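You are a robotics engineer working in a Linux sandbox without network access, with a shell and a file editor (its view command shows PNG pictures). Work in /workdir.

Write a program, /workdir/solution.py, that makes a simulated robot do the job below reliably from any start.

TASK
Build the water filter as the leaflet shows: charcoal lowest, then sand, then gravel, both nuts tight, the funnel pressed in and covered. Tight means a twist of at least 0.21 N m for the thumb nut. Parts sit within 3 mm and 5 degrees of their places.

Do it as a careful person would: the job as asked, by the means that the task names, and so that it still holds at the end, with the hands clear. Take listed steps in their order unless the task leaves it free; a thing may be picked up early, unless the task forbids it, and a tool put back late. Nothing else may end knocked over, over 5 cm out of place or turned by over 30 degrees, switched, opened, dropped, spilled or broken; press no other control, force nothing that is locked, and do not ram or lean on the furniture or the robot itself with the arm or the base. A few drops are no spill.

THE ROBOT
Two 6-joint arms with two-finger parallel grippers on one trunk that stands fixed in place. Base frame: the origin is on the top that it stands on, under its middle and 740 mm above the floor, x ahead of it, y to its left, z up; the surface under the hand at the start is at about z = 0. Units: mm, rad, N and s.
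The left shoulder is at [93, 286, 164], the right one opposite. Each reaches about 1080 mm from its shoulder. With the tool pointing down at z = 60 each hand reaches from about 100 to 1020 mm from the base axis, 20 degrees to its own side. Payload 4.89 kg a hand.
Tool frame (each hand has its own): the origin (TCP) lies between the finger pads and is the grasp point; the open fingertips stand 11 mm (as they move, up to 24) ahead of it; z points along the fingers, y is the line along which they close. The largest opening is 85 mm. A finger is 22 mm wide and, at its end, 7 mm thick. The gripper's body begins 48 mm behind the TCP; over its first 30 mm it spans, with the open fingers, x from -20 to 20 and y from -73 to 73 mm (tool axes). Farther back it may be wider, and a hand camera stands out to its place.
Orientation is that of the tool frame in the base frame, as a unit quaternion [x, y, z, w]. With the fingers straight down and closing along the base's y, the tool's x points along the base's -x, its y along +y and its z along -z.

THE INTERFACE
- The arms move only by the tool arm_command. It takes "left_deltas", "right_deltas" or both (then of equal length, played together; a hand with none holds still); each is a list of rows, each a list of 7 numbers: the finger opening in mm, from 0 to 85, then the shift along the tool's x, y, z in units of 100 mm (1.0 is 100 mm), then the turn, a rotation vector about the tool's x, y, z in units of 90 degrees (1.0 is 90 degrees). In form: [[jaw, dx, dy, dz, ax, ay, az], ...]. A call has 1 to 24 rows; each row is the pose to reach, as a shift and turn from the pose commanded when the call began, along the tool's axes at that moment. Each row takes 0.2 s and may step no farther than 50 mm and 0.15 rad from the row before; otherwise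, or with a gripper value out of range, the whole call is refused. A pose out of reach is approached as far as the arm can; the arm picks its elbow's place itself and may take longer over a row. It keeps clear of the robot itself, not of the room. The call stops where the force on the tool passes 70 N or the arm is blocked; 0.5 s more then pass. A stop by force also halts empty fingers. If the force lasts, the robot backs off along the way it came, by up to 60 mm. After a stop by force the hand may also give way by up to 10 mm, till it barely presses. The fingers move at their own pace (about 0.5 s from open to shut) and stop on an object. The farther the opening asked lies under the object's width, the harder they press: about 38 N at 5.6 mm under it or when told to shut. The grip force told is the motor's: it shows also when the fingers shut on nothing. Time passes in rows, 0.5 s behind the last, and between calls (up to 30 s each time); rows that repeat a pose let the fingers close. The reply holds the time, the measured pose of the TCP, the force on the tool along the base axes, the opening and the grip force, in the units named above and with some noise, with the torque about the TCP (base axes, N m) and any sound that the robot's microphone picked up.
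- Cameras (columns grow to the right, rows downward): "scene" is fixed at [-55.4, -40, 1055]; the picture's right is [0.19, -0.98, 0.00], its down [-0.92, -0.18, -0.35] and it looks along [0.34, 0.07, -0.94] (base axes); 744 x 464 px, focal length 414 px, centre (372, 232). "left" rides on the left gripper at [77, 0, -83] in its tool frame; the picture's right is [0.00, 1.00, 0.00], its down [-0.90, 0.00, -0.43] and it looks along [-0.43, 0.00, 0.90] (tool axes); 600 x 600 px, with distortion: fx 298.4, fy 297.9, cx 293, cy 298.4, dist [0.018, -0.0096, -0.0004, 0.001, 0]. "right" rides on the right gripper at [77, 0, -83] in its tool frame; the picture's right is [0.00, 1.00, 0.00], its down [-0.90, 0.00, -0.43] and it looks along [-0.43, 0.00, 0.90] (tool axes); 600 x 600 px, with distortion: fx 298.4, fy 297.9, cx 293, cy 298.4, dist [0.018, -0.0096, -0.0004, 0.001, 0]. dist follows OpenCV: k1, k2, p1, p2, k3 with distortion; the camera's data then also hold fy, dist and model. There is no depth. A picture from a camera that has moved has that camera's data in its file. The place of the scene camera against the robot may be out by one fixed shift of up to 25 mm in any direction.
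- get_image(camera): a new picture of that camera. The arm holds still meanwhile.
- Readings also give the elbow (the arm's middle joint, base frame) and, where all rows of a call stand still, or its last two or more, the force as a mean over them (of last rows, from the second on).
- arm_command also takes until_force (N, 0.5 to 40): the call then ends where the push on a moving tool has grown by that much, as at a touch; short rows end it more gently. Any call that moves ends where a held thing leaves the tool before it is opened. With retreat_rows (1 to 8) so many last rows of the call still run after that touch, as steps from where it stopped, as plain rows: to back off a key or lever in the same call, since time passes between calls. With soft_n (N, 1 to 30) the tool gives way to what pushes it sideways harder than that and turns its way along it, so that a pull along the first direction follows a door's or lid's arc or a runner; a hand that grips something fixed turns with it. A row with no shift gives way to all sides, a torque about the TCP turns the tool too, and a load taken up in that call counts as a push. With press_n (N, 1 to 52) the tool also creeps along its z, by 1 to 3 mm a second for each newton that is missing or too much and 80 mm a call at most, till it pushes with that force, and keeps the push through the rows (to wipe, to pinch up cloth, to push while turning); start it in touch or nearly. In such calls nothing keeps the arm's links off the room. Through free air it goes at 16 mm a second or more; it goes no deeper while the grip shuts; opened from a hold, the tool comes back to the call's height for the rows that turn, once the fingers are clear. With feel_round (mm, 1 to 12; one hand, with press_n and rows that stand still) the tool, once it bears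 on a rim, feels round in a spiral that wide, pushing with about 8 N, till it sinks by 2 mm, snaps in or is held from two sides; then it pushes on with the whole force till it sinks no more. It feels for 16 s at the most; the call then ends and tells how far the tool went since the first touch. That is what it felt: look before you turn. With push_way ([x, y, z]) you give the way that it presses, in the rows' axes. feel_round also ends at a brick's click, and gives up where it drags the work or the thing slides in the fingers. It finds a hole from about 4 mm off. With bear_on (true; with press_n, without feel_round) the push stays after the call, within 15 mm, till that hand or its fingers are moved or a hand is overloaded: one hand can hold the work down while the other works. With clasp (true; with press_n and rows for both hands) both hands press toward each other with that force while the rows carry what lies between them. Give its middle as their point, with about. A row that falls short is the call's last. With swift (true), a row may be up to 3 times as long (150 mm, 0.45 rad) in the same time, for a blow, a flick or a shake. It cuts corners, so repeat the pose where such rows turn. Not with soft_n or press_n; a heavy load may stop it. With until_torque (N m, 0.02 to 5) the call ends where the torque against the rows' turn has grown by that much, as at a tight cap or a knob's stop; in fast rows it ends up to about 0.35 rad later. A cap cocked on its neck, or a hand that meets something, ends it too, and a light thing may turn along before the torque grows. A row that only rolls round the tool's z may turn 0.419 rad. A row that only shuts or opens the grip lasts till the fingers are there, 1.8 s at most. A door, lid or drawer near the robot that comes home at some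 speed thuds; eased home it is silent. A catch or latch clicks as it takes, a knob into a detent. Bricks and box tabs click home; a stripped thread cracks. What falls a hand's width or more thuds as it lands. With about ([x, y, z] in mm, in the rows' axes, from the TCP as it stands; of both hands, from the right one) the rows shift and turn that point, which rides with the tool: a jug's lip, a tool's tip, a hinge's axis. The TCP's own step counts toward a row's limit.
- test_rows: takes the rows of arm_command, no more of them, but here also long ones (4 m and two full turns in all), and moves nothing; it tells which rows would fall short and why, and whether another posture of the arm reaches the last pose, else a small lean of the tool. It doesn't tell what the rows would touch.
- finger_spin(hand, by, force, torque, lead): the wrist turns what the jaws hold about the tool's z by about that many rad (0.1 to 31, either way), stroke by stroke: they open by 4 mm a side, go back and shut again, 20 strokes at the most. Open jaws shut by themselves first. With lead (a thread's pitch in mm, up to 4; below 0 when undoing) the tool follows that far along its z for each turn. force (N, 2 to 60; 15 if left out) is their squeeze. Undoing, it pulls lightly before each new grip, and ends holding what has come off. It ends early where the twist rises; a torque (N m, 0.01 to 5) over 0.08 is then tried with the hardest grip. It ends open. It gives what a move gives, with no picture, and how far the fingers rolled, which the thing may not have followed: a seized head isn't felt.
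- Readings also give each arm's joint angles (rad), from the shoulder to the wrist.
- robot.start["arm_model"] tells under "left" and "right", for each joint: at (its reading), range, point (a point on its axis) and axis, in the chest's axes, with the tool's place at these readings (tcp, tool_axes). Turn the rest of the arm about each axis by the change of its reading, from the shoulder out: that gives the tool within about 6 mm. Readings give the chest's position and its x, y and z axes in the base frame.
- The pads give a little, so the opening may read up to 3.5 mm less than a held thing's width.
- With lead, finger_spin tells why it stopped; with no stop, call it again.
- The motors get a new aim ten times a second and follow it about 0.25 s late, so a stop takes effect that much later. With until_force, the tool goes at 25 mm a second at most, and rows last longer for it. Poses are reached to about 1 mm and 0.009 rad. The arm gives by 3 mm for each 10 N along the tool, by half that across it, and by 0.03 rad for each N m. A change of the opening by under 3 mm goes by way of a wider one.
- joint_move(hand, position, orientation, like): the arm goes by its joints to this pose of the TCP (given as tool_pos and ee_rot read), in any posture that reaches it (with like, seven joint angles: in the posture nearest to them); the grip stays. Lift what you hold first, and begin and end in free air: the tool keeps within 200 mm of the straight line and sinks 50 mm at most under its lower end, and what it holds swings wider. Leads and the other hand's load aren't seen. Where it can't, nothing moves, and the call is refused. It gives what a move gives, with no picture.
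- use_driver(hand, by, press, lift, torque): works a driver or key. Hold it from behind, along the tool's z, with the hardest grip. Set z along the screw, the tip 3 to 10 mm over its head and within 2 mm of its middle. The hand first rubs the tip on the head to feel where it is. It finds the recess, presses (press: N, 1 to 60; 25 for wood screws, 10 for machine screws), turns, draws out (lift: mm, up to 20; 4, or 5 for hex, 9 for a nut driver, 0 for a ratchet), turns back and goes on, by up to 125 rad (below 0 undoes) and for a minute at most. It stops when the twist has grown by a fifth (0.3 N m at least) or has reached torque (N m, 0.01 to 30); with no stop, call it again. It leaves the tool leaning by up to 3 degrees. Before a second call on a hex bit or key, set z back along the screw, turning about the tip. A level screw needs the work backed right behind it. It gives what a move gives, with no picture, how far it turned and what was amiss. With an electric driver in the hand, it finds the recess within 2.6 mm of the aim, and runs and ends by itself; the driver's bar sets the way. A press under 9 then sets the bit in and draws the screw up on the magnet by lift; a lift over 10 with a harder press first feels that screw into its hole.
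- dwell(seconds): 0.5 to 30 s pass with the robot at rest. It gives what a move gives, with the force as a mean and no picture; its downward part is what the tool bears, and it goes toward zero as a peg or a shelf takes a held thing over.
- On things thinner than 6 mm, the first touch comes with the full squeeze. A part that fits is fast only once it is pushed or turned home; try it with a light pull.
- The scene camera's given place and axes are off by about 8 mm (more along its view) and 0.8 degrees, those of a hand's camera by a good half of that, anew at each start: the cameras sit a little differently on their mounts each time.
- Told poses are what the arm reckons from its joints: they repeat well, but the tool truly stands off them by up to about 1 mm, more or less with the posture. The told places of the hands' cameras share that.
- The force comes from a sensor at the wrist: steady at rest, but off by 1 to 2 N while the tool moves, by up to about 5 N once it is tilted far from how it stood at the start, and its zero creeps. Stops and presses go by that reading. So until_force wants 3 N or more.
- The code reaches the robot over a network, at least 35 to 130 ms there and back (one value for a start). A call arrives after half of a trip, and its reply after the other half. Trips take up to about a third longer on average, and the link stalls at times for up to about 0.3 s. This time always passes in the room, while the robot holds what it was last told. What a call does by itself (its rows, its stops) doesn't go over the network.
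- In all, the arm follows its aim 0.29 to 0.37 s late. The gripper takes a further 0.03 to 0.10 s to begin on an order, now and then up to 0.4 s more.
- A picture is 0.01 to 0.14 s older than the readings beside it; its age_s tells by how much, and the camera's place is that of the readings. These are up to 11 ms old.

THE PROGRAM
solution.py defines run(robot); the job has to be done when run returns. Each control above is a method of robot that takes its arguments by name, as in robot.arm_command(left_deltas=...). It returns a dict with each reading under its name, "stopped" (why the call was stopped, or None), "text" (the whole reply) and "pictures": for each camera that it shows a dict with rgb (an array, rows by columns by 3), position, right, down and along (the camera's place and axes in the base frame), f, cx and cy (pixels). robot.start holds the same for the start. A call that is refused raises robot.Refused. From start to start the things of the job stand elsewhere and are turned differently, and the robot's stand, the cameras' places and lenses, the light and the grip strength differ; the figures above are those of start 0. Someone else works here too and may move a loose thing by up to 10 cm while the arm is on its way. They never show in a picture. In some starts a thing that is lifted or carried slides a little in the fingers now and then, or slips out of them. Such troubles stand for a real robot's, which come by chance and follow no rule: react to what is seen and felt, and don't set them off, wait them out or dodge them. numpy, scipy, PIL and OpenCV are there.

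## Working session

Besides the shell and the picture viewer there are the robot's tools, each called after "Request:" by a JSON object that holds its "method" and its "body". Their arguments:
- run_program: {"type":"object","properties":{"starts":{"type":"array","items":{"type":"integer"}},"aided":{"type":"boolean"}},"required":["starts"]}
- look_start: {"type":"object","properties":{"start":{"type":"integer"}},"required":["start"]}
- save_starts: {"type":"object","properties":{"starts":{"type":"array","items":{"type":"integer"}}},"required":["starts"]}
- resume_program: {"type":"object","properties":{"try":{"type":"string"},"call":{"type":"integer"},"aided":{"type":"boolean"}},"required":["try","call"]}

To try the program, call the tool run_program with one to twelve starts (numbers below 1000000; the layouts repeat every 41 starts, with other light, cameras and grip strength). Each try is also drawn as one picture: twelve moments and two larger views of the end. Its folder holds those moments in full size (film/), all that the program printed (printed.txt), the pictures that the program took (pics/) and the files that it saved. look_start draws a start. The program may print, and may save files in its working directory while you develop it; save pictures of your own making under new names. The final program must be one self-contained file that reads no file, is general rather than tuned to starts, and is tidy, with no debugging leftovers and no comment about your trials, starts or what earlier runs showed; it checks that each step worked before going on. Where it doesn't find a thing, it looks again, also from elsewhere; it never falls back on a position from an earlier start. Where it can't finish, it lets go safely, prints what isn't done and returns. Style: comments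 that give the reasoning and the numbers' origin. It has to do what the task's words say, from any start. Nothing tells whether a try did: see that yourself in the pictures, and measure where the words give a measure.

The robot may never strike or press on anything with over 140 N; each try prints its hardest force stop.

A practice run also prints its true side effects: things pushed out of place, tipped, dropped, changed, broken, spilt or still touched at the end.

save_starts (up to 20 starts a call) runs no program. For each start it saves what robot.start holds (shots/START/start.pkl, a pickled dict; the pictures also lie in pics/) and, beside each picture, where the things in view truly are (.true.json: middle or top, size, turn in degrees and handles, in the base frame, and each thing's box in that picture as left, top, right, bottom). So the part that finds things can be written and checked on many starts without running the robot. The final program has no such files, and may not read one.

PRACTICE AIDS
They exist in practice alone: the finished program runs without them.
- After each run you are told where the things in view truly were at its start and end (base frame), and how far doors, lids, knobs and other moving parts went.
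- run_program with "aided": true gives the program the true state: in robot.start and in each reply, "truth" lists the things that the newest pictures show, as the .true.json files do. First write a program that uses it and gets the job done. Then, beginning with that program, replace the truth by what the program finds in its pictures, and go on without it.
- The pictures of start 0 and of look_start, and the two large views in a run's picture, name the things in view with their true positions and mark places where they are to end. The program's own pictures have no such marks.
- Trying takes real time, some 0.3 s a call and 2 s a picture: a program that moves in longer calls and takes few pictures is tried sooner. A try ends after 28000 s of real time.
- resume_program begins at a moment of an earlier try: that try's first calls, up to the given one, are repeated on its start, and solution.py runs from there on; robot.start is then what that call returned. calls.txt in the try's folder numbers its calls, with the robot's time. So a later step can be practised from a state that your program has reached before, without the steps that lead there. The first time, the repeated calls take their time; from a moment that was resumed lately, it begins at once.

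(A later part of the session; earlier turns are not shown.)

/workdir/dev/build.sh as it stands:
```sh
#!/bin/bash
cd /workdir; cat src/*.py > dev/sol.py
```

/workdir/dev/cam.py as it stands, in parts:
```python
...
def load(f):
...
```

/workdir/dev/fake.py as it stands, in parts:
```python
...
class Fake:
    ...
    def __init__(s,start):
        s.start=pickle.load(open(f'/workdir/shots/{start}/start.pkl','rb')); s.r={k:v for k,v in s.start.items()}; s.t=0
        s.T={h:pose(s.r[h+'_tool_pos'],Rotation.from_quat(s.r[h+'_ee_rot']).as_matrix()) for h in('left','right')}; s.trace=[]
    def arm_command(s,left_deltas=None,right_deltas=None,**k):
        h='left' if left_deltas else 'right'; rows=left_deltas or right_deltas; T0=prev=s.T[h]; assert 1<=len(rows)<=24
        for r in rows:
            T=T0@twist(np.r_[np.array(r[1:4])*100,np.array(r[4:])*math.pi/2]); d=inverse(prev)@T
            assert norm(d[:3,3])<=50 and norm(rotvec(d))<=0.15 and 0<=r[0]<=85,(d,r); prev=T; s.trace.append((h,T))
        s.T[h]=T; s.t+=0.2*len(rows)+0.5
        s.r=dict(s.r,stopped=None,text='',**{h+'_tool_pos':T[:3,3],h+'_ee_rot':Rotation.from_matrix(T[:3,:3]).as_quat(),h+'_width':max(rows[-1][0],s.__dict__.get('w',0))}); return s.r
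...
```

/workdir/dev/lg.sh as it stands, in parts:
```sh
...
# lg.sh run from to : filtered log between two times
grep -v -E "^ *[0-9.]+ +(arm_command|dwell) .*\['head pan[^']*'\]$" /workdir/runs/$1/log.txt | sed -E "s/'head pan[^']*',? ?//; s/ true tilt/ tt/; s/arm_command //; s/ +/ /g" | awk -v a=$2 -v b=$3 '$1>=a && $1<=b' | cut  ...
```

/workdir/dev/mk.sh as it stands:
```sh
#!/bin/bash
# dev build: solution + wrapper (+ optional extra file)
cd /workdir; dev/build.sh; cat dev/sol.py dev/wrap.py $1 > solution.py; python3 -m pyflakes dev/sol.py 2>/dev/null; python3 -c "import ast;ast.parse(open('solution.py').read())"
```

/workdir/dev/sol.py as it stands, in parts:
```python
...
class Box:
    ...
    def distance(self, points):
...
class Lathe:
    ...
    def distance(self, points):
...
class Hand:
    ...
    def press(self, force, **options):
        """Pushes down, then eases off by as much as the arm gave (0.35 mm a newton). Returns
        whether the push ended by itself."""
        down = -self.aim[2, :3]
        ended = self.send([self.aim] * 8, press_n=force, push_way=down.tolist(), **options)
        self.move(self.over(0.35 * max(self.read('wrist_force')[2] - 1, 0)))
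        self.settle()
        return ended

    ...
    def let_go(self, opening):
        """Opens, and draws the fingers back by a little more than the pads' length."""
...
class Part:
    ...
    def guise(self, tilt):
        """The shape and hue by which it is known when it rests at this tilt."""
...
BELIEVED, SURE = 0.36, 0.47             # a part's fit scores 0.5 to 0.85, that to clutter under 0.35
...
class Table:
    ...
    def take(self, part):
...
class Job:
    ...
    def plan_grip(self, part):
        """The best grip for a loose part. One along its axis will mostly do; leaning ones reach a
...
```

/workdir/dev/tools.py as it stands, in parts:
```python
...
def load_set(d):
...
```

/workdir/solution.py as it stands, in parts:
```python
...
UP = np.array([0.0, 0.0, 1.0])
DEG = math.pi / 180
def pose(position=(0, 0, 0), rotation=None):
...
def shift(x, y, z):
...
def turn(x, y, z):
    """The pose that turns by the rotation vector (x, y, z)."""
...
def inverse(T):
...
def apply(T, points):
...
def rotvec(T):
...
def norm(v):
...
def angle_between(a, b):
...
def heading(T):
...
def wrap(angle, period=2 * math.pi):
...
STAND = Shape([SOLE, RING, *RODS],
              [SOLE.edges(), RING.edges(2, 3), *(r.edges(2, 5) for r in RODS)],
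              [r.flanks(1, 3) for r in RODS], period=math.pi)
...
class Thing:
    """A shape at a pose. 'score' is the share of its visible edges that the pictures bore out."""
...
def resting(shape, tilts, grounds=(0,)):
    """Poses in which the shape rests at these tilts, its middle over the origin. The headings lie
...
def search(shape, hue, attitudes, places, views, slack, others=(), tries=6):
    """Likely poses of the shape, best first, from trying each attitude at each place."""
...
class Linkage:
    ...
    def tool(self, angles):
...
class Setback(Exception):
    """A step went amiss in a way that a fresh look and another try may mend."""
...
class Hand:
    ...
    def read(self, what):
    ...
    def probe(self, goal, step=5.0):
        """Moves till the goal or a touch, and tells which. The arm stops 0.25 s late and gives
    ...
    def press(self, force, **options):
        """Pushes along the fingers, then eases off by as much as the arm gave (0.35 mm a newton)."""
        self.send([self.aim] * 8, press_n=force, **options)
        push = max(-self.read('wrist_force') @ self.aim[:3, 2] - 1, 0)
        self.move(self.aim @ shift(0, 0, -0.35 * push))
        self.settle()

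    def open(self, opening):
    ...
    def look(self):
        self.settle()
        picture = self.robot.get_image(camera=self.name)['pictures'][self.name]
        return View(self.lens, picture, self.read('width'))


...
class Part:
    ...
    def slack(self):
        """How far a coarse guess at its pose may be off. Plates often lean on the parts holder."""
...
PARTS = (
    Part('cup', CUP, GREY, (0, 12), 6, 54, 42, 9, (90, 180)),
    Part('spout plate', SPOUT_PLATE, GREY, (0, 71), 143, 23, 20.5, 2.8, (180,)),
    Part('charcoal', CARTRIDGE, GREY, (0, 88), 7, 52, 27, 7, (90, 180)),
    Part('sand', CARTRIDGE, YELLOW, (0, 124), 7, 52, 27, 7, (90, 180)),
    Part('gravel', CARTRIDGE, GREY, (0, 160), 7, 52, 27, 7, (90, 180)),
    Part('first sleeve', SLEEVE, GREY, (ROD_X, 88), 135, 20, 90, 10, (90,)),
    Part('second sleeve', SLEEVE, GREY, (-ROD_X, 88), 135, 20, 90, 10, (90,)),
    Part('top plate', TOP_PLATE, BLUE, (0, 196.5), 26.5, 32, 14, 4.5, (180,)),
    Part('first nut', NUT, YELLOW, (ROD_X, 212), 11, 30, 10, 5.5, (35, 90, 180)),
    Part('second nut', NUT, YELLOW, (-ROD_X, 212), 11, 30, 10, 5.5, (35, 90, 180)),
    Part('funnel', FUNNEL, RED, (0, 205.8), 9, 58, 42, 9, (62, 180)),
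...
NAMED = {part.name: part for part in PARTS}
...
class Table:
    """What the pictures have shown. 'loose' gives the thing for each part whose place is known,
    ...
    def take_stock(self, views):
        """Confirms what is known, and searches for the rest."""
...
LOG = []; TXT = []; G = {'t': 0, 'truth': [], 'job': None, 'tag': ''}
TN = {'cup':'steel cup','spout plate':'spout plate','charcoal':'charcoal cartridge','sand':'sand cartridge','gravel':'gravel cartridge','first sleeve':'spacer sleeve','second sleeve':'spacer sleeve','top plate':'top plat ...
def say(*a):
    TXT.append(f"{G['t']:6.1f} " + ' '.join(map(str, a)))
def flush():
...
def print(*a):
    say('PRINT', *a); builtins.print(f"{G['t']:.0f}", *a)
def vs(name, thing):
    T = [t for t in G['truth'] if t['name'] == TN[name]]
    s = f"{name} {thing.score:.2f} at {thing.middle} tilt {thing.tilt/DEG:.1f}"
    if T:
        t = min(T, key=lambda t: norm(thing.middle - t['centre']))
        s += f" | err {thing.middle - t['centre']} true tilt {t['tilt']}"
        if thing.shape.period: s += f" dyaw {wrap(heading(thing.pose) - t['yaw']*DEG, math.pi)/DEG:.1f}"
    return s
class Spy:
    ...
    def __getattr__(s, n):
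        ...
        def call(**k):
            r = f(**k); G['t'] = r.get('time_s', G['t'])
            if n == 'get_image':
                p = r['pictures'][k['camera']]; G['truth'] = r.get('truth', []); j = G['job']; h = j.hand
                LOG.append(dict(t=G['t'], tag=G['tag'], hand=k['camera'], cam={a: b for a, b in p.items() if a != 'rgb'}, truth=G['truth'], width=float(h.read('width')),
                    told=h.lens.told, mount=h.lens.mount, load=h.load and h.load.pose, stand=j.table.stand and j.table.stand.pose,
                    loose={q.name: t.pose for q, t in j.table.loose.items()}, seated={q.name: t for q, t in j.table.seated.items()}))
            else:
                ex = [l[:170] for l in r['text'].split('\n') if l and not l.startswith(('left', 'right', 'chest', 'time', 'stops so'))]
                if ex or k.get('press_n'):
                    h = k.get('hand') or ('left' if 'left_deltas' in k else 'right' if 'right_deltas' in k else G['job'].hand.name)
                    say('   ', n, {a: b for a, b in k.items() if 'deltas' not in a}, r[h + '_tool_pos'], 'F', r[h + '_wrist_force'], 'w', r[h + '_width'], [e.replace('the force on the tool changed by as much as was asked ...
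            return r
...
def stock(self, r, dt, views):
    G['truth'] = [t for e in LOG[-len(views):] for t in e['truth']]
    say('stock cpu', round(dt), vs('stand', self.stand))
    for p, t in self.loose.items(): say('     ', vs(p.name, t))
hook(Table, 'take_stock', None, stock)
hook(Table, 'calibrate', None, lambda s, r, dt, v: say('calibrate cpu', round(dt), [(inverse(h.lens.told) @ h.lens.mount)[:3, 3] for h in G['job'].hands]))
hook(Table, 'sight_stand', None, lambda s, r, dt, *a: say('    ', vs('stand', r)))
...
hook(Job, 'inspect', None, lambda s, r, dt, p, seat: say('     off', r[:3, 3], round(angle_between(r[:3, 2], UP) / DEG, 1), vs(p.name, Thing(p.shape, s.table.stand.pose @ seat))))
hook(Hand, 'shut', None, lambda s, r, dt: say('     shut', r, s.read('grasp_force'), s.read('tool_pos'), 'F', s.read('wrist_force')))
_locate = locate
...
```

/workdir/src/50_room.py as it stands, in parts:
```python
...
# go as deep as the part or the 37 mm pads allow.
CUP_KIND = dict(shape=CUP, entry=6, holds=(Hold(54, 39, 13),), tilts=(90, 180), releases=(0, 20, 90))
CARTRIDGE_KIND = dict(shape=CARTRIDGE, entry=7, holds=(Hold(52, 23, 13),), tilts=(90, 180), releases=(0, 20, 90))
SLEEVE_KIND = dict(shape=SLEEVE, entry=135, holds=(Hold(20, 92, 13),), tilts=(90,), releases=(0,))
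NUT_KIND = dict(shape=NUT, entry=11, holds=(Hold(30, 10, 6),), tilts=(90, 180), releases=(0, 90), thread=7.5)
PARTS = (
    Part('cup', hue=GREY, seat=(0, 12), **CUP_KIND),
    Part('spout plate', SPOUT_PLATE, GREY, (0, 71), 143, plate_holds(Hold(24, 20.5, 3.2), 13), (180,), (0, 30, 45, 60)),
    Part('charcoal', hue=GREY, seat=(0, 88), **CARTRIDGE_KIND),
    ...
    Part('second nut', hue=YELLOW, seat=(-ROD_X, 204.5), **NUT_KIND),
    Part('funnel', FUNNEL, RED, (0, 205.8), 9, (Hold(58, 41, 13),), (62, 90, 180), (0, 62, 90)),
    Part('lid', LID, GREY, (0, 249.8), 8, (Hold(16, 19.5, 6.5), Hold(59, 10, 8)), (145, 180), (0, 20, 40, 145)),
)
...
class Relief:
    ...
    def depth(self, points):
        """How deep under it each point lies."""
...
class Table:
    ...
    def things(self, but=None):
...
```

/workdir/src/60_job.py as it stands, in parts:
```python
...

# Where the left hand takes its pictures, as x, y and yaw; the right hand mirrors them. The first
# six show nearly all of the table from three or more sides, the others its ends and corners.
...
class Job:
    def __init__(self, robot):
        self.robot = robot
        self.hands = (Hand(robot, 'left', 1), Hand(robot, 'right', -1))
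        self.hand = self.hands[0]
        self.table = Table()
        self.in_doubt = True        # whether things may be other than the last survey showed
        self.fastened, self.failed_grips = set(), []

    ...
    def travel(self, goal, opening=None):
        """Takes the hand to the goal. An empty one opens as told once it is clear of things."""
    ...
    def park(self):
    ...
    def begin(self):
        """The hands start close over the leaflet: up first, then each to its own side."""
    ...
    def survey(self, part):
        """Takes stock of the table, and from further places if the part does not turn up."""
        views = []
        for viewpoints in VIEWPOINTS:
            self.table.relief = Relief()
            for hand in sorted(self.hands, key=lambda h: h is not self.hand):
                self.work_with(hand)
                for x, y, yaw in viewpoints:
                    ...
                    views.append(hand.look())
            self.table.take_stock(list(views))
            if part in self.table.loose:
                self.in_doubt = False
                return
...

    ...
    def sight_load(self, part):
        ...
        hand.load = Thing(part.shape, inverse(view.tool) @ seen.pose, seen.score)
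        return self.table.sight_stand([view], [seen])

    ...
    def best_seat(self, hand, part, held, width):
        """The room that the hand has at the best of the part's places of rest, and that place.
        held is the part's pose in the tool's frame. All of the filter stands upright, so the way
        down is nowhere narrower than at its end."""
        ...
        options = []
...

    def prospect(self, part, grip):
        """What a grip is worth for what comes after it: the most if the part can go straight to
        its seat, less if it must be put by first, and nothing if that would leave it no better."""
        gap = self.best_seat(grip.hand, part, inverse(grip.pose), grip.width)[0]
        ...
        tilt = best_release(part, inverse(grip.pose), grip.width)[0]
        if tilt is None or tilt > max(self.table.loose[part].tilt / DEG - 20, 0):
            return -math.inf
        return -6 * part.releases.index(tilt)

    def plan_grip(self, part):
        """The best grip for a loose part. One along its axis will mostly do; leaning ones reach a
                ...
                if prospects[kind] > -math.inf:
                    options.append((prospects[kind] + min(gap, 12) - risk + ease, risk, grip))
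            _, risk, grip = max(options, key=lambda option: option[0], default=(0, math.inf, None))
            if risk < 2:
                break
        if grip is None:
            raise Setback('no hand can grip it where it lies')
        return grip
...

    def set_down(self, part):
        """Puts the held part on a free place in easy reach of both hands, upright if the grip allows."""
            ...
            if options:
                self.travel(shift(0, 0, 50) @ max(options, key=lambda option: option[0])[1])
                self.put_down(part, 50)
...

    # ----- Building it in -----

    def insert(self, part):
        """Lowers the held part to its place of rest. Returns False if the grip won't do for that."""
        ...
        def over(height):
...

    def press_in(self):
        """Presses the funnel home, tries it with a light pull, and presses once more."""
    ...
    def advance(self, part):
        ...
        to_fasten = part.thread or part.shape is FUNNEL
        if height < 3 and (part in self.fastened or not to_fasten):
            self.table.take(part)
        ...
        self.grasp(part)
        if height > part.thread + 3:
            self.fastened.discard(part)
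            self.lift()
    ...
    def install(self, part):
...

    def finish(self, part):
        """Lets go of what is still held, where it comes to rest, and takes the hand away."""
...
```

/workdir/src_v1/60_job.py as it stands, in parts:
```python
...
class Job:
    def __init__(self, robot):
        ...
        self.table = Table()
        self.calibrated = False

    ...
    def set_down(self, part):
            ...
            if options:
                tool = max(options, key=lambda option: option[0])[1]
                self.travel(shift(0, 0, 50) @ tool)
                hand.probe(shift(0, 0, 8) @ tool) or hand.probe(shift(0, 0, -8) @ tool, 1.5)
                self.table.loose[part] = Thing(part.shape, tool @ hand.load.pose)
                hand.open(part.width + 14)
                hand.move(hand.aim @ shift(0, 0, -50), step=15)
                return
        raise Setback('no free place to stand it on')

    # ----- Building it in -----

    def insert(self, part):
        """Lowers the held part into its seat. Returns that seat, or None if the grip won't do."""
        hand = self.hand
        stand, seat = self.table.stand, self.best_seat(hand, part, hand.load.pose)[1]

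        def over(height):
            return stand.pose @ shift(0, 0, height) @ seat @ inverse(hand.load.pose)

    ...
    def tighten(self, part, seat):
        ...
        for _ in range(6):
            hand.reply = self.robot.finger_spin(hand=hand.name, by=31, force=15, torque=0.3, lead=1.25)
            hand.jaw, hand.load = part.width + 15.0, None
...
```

```bash
cd /workdir && python3 - <<'E'
p='/workdir/src/60_job.py'; s=open(p).read()
def rep(a,b):
    global s
    assert s.count(a)==1,(s.count(a),a); s=s.replace(a,b)
rep('''                    options.append((prospects[kind] + min(gap, 12) - risk + ease, risk, grip))
            _, risk, grip = max(options, key=lambda option: option[0], default=(0, math.inf, None))
            if risk < 2:
                break
''','''                    options.append((prospects[kind] + min(gap, 12) - risk + ease,
                                    prospects[kind] > 0 and risk < 2, grip))
            _, good, grip = max(options, key=lambda option: option[0], default=(0, False, None))
            if good:
                break
''')
a=s.index("                self.travel(shift(0, 0, 50) @ max(options"); b=s.index("    # ----- Building it in")
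s=s[:a]+'''                tool = max(options, key=lambda option: option[0])[1]
                self.travel(shift(0, 0, 50) @ tool)
                where = tool @ hand.load.pose
                self.put_down(50)
                table.loose[part] = Thing(part.shape, shift(0, 0, -where[2, 3]) @ where, SURE)
                if tilt != 0:
                    table.take(part)
                return
        raise Setback('there is no free place to put it')

    def put_down(self, height):
        """Lowers the load till it rests, about this far down, and lets go."""
        hand = self.hand
        if not hand.probe(hand.over(10 - height)):
            hand.probe(hand.over(-20), 1.5)
        hand.let_go(min(hand.held_width + 14, 85))

'''+s[b:]
rep("if height < 3 and (part","if abs(height) < 3 and (part")
rep("        if height > part.thread + 3:\n","        if not -3 < height < part.thread + 3:\n")
a=s.index("    def finish(self, part):")
s=s[:a]+'''    def finish(self):
        """Lets go of what is still held, where it comes to rest, and takes the hand away."""
        if self.hand.load:
            self.put_down(self.hand.aim[2, 3])
        self.park()


def run(robot):
    job = Job(robot)
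    try:
        job.begin()
        for part in PARTS:
            if not job.install(part):
                break
        job.finish()
    except (Setback, robot.Refused) as setback:
        print(f'The arms stay where they are: {setback}')
    left = [part.name for part in PARTS if part not in job.table.seated]
    print(f'Not done: {", ".join(left)}' if left else 'The filter is built.')
'''
open(p,'w').write(s)
E
cat > dev/wrap.py <<'E'


# ===== dev wrapper =====
import pickle, sys, time, traceback, builtins
np.set_printoptions(precision=1, suppress=True, linewidth=200)
LOG = []; TXT = []; G = {'t': 0, 'truth': [], 'job': None, 'tag': '', 'part': None}
TN = {'cup':'steel cup','spout plate':'spout plate','charcoal':'charcoal cartridge','sand':'sand cartridge','gravel':'gravel cartridge','first sleeve':'spacer sleeve','second sleeve':'spacer sleeve','top plate':'top plate','first nut':'thumb nut','second nut':'thumb nut','funnel':'funnel','lid':'funnel lid','stand':'filter stand'}
def say(*a):
    TXT.append(f"{G['t']:6.1f} " + ' '.join(map(str, a)))
def flush():
    open('log.txt', 'w').write('\n'.join(TXT) + '\n'); pickle.dump(LOG, open('log.pkl', 'wb'))
def print(*a):
    say('PRINT', *a); builtins.print(f"{G['t']:.0f}", *a)
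def vs(name, thing):
    T = [t for t in G['truth'] if t['name'] == TN[name]]
    s = f"{name} {thing.score:.2f} at {thing.middle} tilt {thing.tilt/DEG:.1f}"
    if T:
        t = min(T, key=lambda t: norm(thing.middle - t['centre']))
        s += f" | err {thing.middle - t['centre']} true tilt {t['tilt']}"
        if thing.shape.period: s += f" dyaw {wrap(heading(thing.pose) - t['yaw']*DEG, math.pi)/DEG:.1f}"
    return s
class Spy:
    def __init__(s, r): s.r = r; s.start = r.start; s.Refused = r.Refused
    def __getattr__(s, n):
        f = getattr(s.r, n)
        def call(**k):
            r = f(**k); G['t'] = r.get('time_s', G['t'])
            if n == 'get_image':
                p = r['pictures'][k['camera']]; G['truth'] = r.get('truth', []); j = G['job']; h = j.hand
                LOG.append(dict(t=G['t'], tag=G['tag'], hand=k['camera'], cam={a: b for a, b in p.items() if a != 'rgb'}, truth=G['truth'], width=float(h.read('width')),
                    told=h.lens.told, mount=h.lens.mount, load=h.load and h.load.pose, stand=j.table.stand and j.table.stand.pose,
                    loose={q.name: t.pose for q, t in j.table.loose.items()}, seated=[q.name for q in j.table.seated],
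                    taken={q.name: t for q, t in j.table.taken_from.items()}))
            else:
                ex = [l[:170] for l in r['text'].split('\n') if l and not l.startswith(('left', 'right', 'chest', 'time', 'stops so', 'head pan'))]
                if ex or k.get('press_n'):
                    h = k.get('hand') or ('left' if 'left_deltas' in k else 'right' if 'right_deltas' in k else G['job'].hand.name)
                    more = f"roll {r[h + '_joint angles'][-1]} T {r[h + '_torque']}" if n == 'finger_spin' else ''
                    say('   ', n, {a: b for a, b in k.items() if 'deltas' not in a and a not in ('push_way', 'hand', 'by', 'lead')}, r[h + '_tool_pos'], 'F', r[h + '_wrist_force'], 'w', r[h + '_width'], more, [e.replace('the force on the tool changed by as much as was asked', 'TOUCH').split('; the commanded')[0] for e in ex])
            return r
        return call
def hook(cls, name, before=None, after=None):
    f = getattr(cls, name)
    def g(self, *a, **k):
        if before: before(self, *a)
        t = time.process_time(); r = f(self, *a, **k)
        if after: after(self, r, time.process_time() - t, *a)
        return r
    setattr(cls, name, g)
def tag(n):
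    def b(self, *a):
        if a and hasattr(a[0], 'name'): G['part'] = a[0]
        G['tag'] = n + ':' + G['part'].name; say(G['tag'], 'pic', len(LOG)); flush()
    return b
for n in ('survey', 'grasp', 'insert', 'inspect', 'tighten', 'press_in', 'set_down'): hook(Job, n, tag(n))
def stock(self, r, dt, views):
    G['truth'] = [t for e in LOG[-len(views):] for t in e['truth']]
    say('stock cpu', round(dt), vs('stand', self.stand))
    for p, t in self.loose.items():
        if len(LOG) < 25 or p is G['part']: say('     ', vs(p.name, t))
    for p in PARTS:
        if p not in self.loose and p not in self.seated: say('      MISSING', p.name, {(tuple(t['centre']), t['tilt']) for t in G['truth'] if t['name'] == TN[p.name]})
hook(Table, 'take_stock', None, stock)
hook(Table, 'calibrate', None, lambda s, r, dt, v: say('calibrate cpu', round(dt), [(inverse(h.lens.told) @ h.lens.mount)[:3, 3] for h in G['job'].hands]))
hook(Table, 'sight_stand', None, lambda s, r, dt, *a: say('    ', vs('stand', r)))
hook(Job, 'plan_grip', None, lambda s, r, dt, p: say('   grip', r.hand.name, 'w', r.width, 'spin', round(heading(r.pose @ turn(0, math.pi, 0)) / DEG), 'lean', round(angle_between(r.pose[:3, 2], -UP) / DEG),
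     'tool lean', round(angle_between((s.table.loose[p].pose @ r.pose)[:3, 2], -UP) / DEG), 'risk', round(s.risk(r.hand, s.table.loose[p].pose @ r.pose, r.opening), 1), 'prospect', round(s.prospect(p, r), 1), 'cpu', round(dt, 1)))
hook(Job, 'route', None, lambda s, r, dt, *a: say('   route', r and round(max(p[2, 3] for p in r)), 'to', a[1][:3, 3], 'cpu', round(dt, 1)) if not r or dt > 3 or s.hand.load else None)
hook(Job, 'lower', None, lambda s, r, dt, p, rest, sp: say('     lower', r, 'height', round((inverse(rest) @ s.hand.aim @ s.hand.load.pose)[2, 3], 1)))
hook(Hand, 'shut', None, lambda s, r, dt: say('     shut', r, s.read('grasp_force'), s.read('tool_pos'), 'F', s.read('wrist_force')))
_locate, _fit = locate, fit
def locate(shape, guesses, views, slack, others=(), hue=None, frame=None):
    G['in'] = True; r = _locate(shape, guesses, views, slack, others, hue, frame); G['in'] = False
    if len(views) == 1 and shape is not STAND and G['tag'].startswith(('grasp', 'insert')):
        d = (inverse(views[0].tool) @ r.pose @ inverse(guesses[0]) @ views[0].tool)
        say('     ', 'hover' if frame is None else 'slid?' if slack[2] > 3 else 'load ', vs(G['part'].name, r), 'moved', (r.middle - apply(guesses[0], shape.middle)) @ views[0].tool[:3, :3], rotvec(d) / DEG)
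    return r
def fit(thing, views, slack, *a, **k):
    r = _fit(thing, views, slack, *a, **k)
    if G['tag'].startswith('inspect') and thing.shape is not STAND: say('      off', r.middle - thing.middle, vs(G['part'].name, r))
    return r
hook(Job, '__init__', None, lambda s, *a: G.update(job=s))
_run = run
def run(robot):
    try:
        _run(Spy(robot))
        if 'after' in G: G['after'](G['job'])
    except Exception as e: say(traceback.format_exc()); print('CRASH', repr(e)[:100])
    say('end'); flush()
E
cat > dev/smoke.py <<'E'
"""Runs solution.py offline with canned pictures and a vision that believes its priors. smoke.py start [part=tilt ...]"""
import sys,os; sys.path.insert(0,'/workdir'); 
from fake import *
import solution as S
os.chdir('/tmp'); st=int(sys.argv[1]) if len(sys.argv)>1 else 0
class F2(Fake):
    def get_image(s,camera):
        p=dict(s.start['pictures'][camera]); h=[h for h in S.G['job'].hands if h.name==camera][0]; C=s.T[camera]@h.lens.told
        p.update(position=C[:3,3],right=C[:3,0],down=C[:3,1],along=C[:3,2]); return dict(pictures={camera:p})
    def arm_command(s,**k):
        rows=k.get('left_deltas') or k.get('right_deltas'); s.w=S.G.get('gw',0) if rows[-1][0]==0 else 0
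        touch=k.get('until_force')==5 or k.get('until_force')==4 and S.G['tag'].startswith('press_in')
        if touch:
            key='left_deltas' if 'left_deltas' in k else 'right_deltas'; k[key]=rows[:max(1,len(rows)-7)]
        r=Fake.arm_command(s,**k); r['time_s']=s.t; r['stopped']='touch' if touch else None; return r
    def finger_spin(s,**k): return dict(s.r,text='rose to the torque')
cache=f'/tmp/smoke{st}.pkl'
if not os.path.exists(cache):
    L,V,T=load_set(f'/workdir/runs/010_start{st}'); SV=[v for v in V if v.tag=='survey']
    tb=Table(); tb.take_stock(SV); pickle.dump((tb.stand.pose,{p.name:t.pose for p,t in tb.loose.items()},tb.relief.heights),open(cache,'wb'))
stand,loose,heights=pickle.load(open(cache,'rb'))
def lay(p,P,tilt):
    shape=p.guise(tilt*DEG)[0]; return S.Thing(shape,shift(*P[:2,3],0)@turn(0,0,1.0)@S.resting(shape,tilt)[0],0.6)
TILT={a.split('=')[0]:int(a.split('=')[1]) for a in sys.argv[2:]}
def stock(self,views):
    if not self.loose and not self.seated:
        self.stand=S.Thing(S.STAND,stand); self.loose={S.NAMED[n]:S.Thing(S.NAMED[n].shape,P,0.6) for n,P in loose.items()}
        for n,t in TILT.items(): self.loose[S.NAMED[n]]=lay(S.NAMED[n],loose[n],t)
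    for p in S.PARTS:
        if p not in self.loose and p not in self.seated:
            t=S.Thing(p.shape,self.taken_from[p]).tilt/DEG; self.loose[p]=lay(p,self.taken_from[p],0 if t<61 else round(t)); S.say('   released at',round(t))
    self.relief.heights=heights
S.Table.take_stock=stock
S._locate=lambda shape,guesses,*a:S.Thing(shape,guesses[0],0.6); S._fit=lambda thing,*a,**k:S.Thing(thing.shape,thing.pose,0.6)
S.hook(S.Job,'plan_grip',None,lambda s,r,dt,p:S.G.update(gw=r.width))
S.run(F2(st)); print(''.join(l[:150] for l in open("log.txt") if re.search('grip|PRINT|set_down|released|rror|File',l)))
E
dev/mk.sh; cd dev; time python3 smoke.py 0
```

```text
506 The filter is built.
  69.9    grip left w 54 spin -75 lean 0 tool lean 0 risk 0.0 prospect 26 cpu 0.3
 120.3    grip left w 24 spin -135 lean 0 tool lean 0 risk 0.0 prospect 26 cpu 0.5
 163.7    grip left w 52 spin -60 lean 0 tool lean 0 risk 0.0 prospect 26 cpu 0.6
 195.3    grip left w 52 spin -60 lean 0 tool lean 0 risk 0.0 prospect 26 cpu 0.5
 224.4    grip left w 52 spin -60 lean 0 tool lean 0 risk 0.0 prospect 26 cpu 0.7
 250.9    grip left w 20 spin 45 lean 0 tool lean 0 risk 0.0 prospect 26 cpu 0.6
 283.7    grip left w 20 spin 45 lean 0 tool lean 0 risk 0.0 prospect 26 cpu 0.5
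 315.1    grip left w 32 spin -45 lean 0 tool lean 0 risk 0.0 prospect 24.0 cpu 1.4
 341.7    grip left w 30 spin -60 lean 0 tool lean 0 risk 0.0 prospect 26 cpu 0.9
 365.8    grip right w 30 spin 0 lean 0 tool lean 0 risk 0.1 prospect 26 cpu 0.6
 406.1    grip left w 58 spin -60 lean 45 tool lean 23 risk 0.0 prospect 26 cpu 2.8
 457.3    grip right w 16 spin 15 lean 0 tool lean 0 risk 0.1 prospect 17.4 cpu 0.4
 506.1 PRINT The filter is built.

real	1m5.714s
user	1m8.433s
sys	0m0.282s
```

```bash
cd /workdir/dev; (python3 smoke.py 0 cup=180 "spout plate=180" charcoal=90 "first sleeve=90" "top plate=180" "first nut=180" funnel=180 lid=180 > /tmp/s0.txt 2>&1; cat /tmp/s0.txt)
```

```text
482 first sleeve: no hand can grip it where it lies
542 first sleeve: no hand can grip it where it lies
607 first sleeve: no hand can grip it where it lies
673 first sleeve: no hand can grip it where it lies
739 first sleeve: no hand can grip it where it lies
804 first sleeve: no hand can grip it where it lies
870 first sleeve: no hand can grip it where it lies
935 first sleeve: no hand can grip it where it lies
1001 first sleeve: no hand can grip it where it lies
1008 Not done: first sleeve, second sleeve, top plate, first nut, second nut, funnel, lid
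  69.9    grip right w 54 spin 0 lean 135 tool lean 45 risk 0.0 prospect -12 cpu 0.6
  89.3 set_down:cup pic 13
 164.6    released at 90
 164.6    grip left w 54 spin -90 lean 60 tool lean 30 risk 0.0 prospect 0 cpu 1.6
 183.6 set_down:cup pic 26
 196.3    grip left w 54 spin 165 lean 0 tool lean 0 risk 0.0 prospect 26 cpu 0.6
 230.0    grip left w 54 spin 0 lean 135 tool lean 45 risk 3.9 prospect -18 cpu 0.2
 258.2 set_down:spout plate pic 31
 339.6    released at 60
 339.6    grip left w 24 spin -135 lean 0 tool lean 0 risk 0.0 prospect 26 cpu 0.4
 390.3    grip left w 52 spin -90 lean 60 tool lean 30 risk 0.0 prospect 20.2 cpu 1.8
 425.6    grip left w 52 spin -60 lean 0 tool lean 0 risk 0.0 prospect 26 cpu 0.5
 455.3    grip left w 52 spin -60 lean 0 tool lean 0 risk 0.0 prospect 26 cpu 0.7
 481.8 PRINT first sleeve: no hand can grip it where it lies
 541.7 PRINT first sleeve: no hand can grip it where it lies
 607.3 PRINT first sleeve: no hand can grip it where it lies
 672.9 PRINT first sleeve: no hand can grip it where it lies
 738.5 PRINT first sleeve: no hand can grip it where it lies
 804.1 PRINT first sleeve: no hand can grip it where it lies
 869.7 PRINT first sleeve: no hand can grip it where it lies
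 935.3 PRINT first sleeve: no hand can grip it where it lies
1000.9 PRINT first sleeve: no hand can grip it where it lies
1007.9 PRINT Not done: first sleeve, second sleeve, top plate, first nut, second nut, funnel, lid
```

```bash
cd /workdir && sed -i 's/SLEEVE_KIND = dict(shape=SLEEVE, entry=135, holds=(Hold(20, 92, 13),), tilts=(90,), releases=(0,))/SLEEVE_KIND = dict(shape=SLEEVE, entry=135, holds=tuple(Hold(20, z, 13) for z in (92, 60, 28)), tilts=(90,),\n                   releases=(0,))/' src/50_room.py && dev/mk.sh && cd dev && cat > t10.py <<'E'
"""How often a fallen part can be gripped: t10.py start"""
from fake import *
np.set_printoptions(precision=0,suppress=True)
st=int(sys.argv[1]); stand,loose,heights=pickle.load(open(f'/tmp/smoke{st}.pkl','rb')); rng=np.random.default_rng(0)
for name,tilt in (('cup',90),('cup',180),('spout plate',180),('charcoal',90),('charcoal',180),('first sleeve',90),('top plate',180),('first nut',90),('first nut',180),('funnel',62),('funnel',90),('funnel',180),('lid',145),('lid',180)):
    part=NAMED[name]; out=[]
    while len(out)<6:
        job=Job(Fake(st)); tb=job.table; tb.stand=Thing(STAND,stand); k=PARTS.index(part); tb.seated=list(PARTS[:k]); tb.relief.heights=heights
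        tb.loose={p:Thing(p.shape,loose[p.name],0.6) for p in PARTS[k+1:]}
        shape=part.guise(tilt*DEG)[0]; xy=stand[:2,3]+rng.normal(size=2)*120
        t=Thing(shape,shift(*xy,0)@turn(0,0,rng.uniform(0,6.28))@resting(shape,tilt)[0],0.6)
        if min(o.distance(t.skin).min() for o in tb.things())<0 or tb.relief.depth(t.skin).max()>60 or xy[0]<0: continue
        tb.loose[part]=t
        try: g=job.plan_grip(part); out.append(f"{round(angle_between(g.pose[:3,2],-UP)/DEG)}:{job.prospect(part,g):.0f}")
        except Setback: out.append(f'NONE{xy-stand[:2,3]}')
    print(name,tilt,*out)
E
time python3 t10.py 0
```

```text
cup 90 75:0 60:0 60:0 75:0 45:0 60:0
cup 180 135:-12 120:-12 120:-12 135:-12 135:-12 135:-12
spout plate 180 135:-18 135:-18 NONE[-183.  243.] 120:-12 NONE[-356.  -91.] NONE[ -38. -228.]
charcoal 90 90:-6 60:20 60:20 60:20 45:19 75:-6
charcoal 180 135:-12 120:-12 120:-12 135:-12 135:-12 135:-12
first sleeve 90 60:15 NONE[-12. -82.] 75:0 60:14 30:19 75:0
top plate 180 120:-18 135:-18 135:-18 120:-12 135:-18 120:-12
first nut 90 60:0 NONE[-138.  -22.] NONE[-111.  -20.] 60:0 60:0 30:0
first nut 180 120:-6 135:-6 120:-6 135:-6 120:-6 135:-6
funnel 62 30:26 45:26 0:26 60:26 45:26 30:26
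funnel 90 60:26 60:26 45:26 45:26 60:26 60:26
funnel 180 135:-6 135:-6 135:-6 135:-6 135:-6 135:-6
lid 145 105:-12 NONE[-116.  -12.] 90:-12 105:-12 90:-12 105:-12
lid 180 120:-18 120:-18 120:-18 135:-18 120:-18 135:-18
real	2m5.216s
user	2m5.347s
sys	0m0.482s
```

```bash
cd /workdir && python3 - <<'E'
p='/workdir/src/60_job.py'; s=open(p).read()
def rep(a,b):
    global s
    assert s.count(a)==1,(s.count(a),a); s=s.replace(a,b)
rep('''        its seat, less if it must be put by first, and nothing if that would leave it no better."""''','''        its seat, less if it must be put by first, and the least if that only moves it elsewhere."""''')
rep('''        if tilt is None or tilt > max(self.table.loose[part].tilt / DEG - 20, 0):
            return -math.inf
        return -6 * part.releases.index(tilt)
''','''        if tilt is None:
            return -math.inf
        return -6 * part.releases.index(tilt) - 20 * (tilt > max(self.table.loose[part].tilt / DEG - 20, 0))
''')
open(p,'w').write(s)
p='/workdir/src/50_room.py'; s=open(p).read()
rep("                   releases=(0,))","                   releases=(0, 90))")
s=s.replace("(0, 30, 45, 60))","(0, 30, 45, 60, 180))").replace("releases=(0, 20, 90))","releases=(0, 20, 90, 180))").replace("releases=(0, 90), thread","releases=(0, 90, 180), thread").replace("(0, 62, 90))","(0, 62, 90, 180))").replace("(0, 20, 40, 145))","(0, 20, 40, 145, 180))")
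open(p,'w').write(s)
E
dev/mk.sh; cd dev; python3 t10.py 0 | grep -E "NONE|-[23][0-9] "
```

```text
first sleeve 90 60:15 NONE[-12. -82.] 75:0 60:14 30:19 75:0
first nut 90 60:0 90:-26 135:-26 90:-26 60:0 30:0
lid 145 105:-12 NONE[-116.  -12.] 90:-12 120:-38 90:-12 105:-12
```

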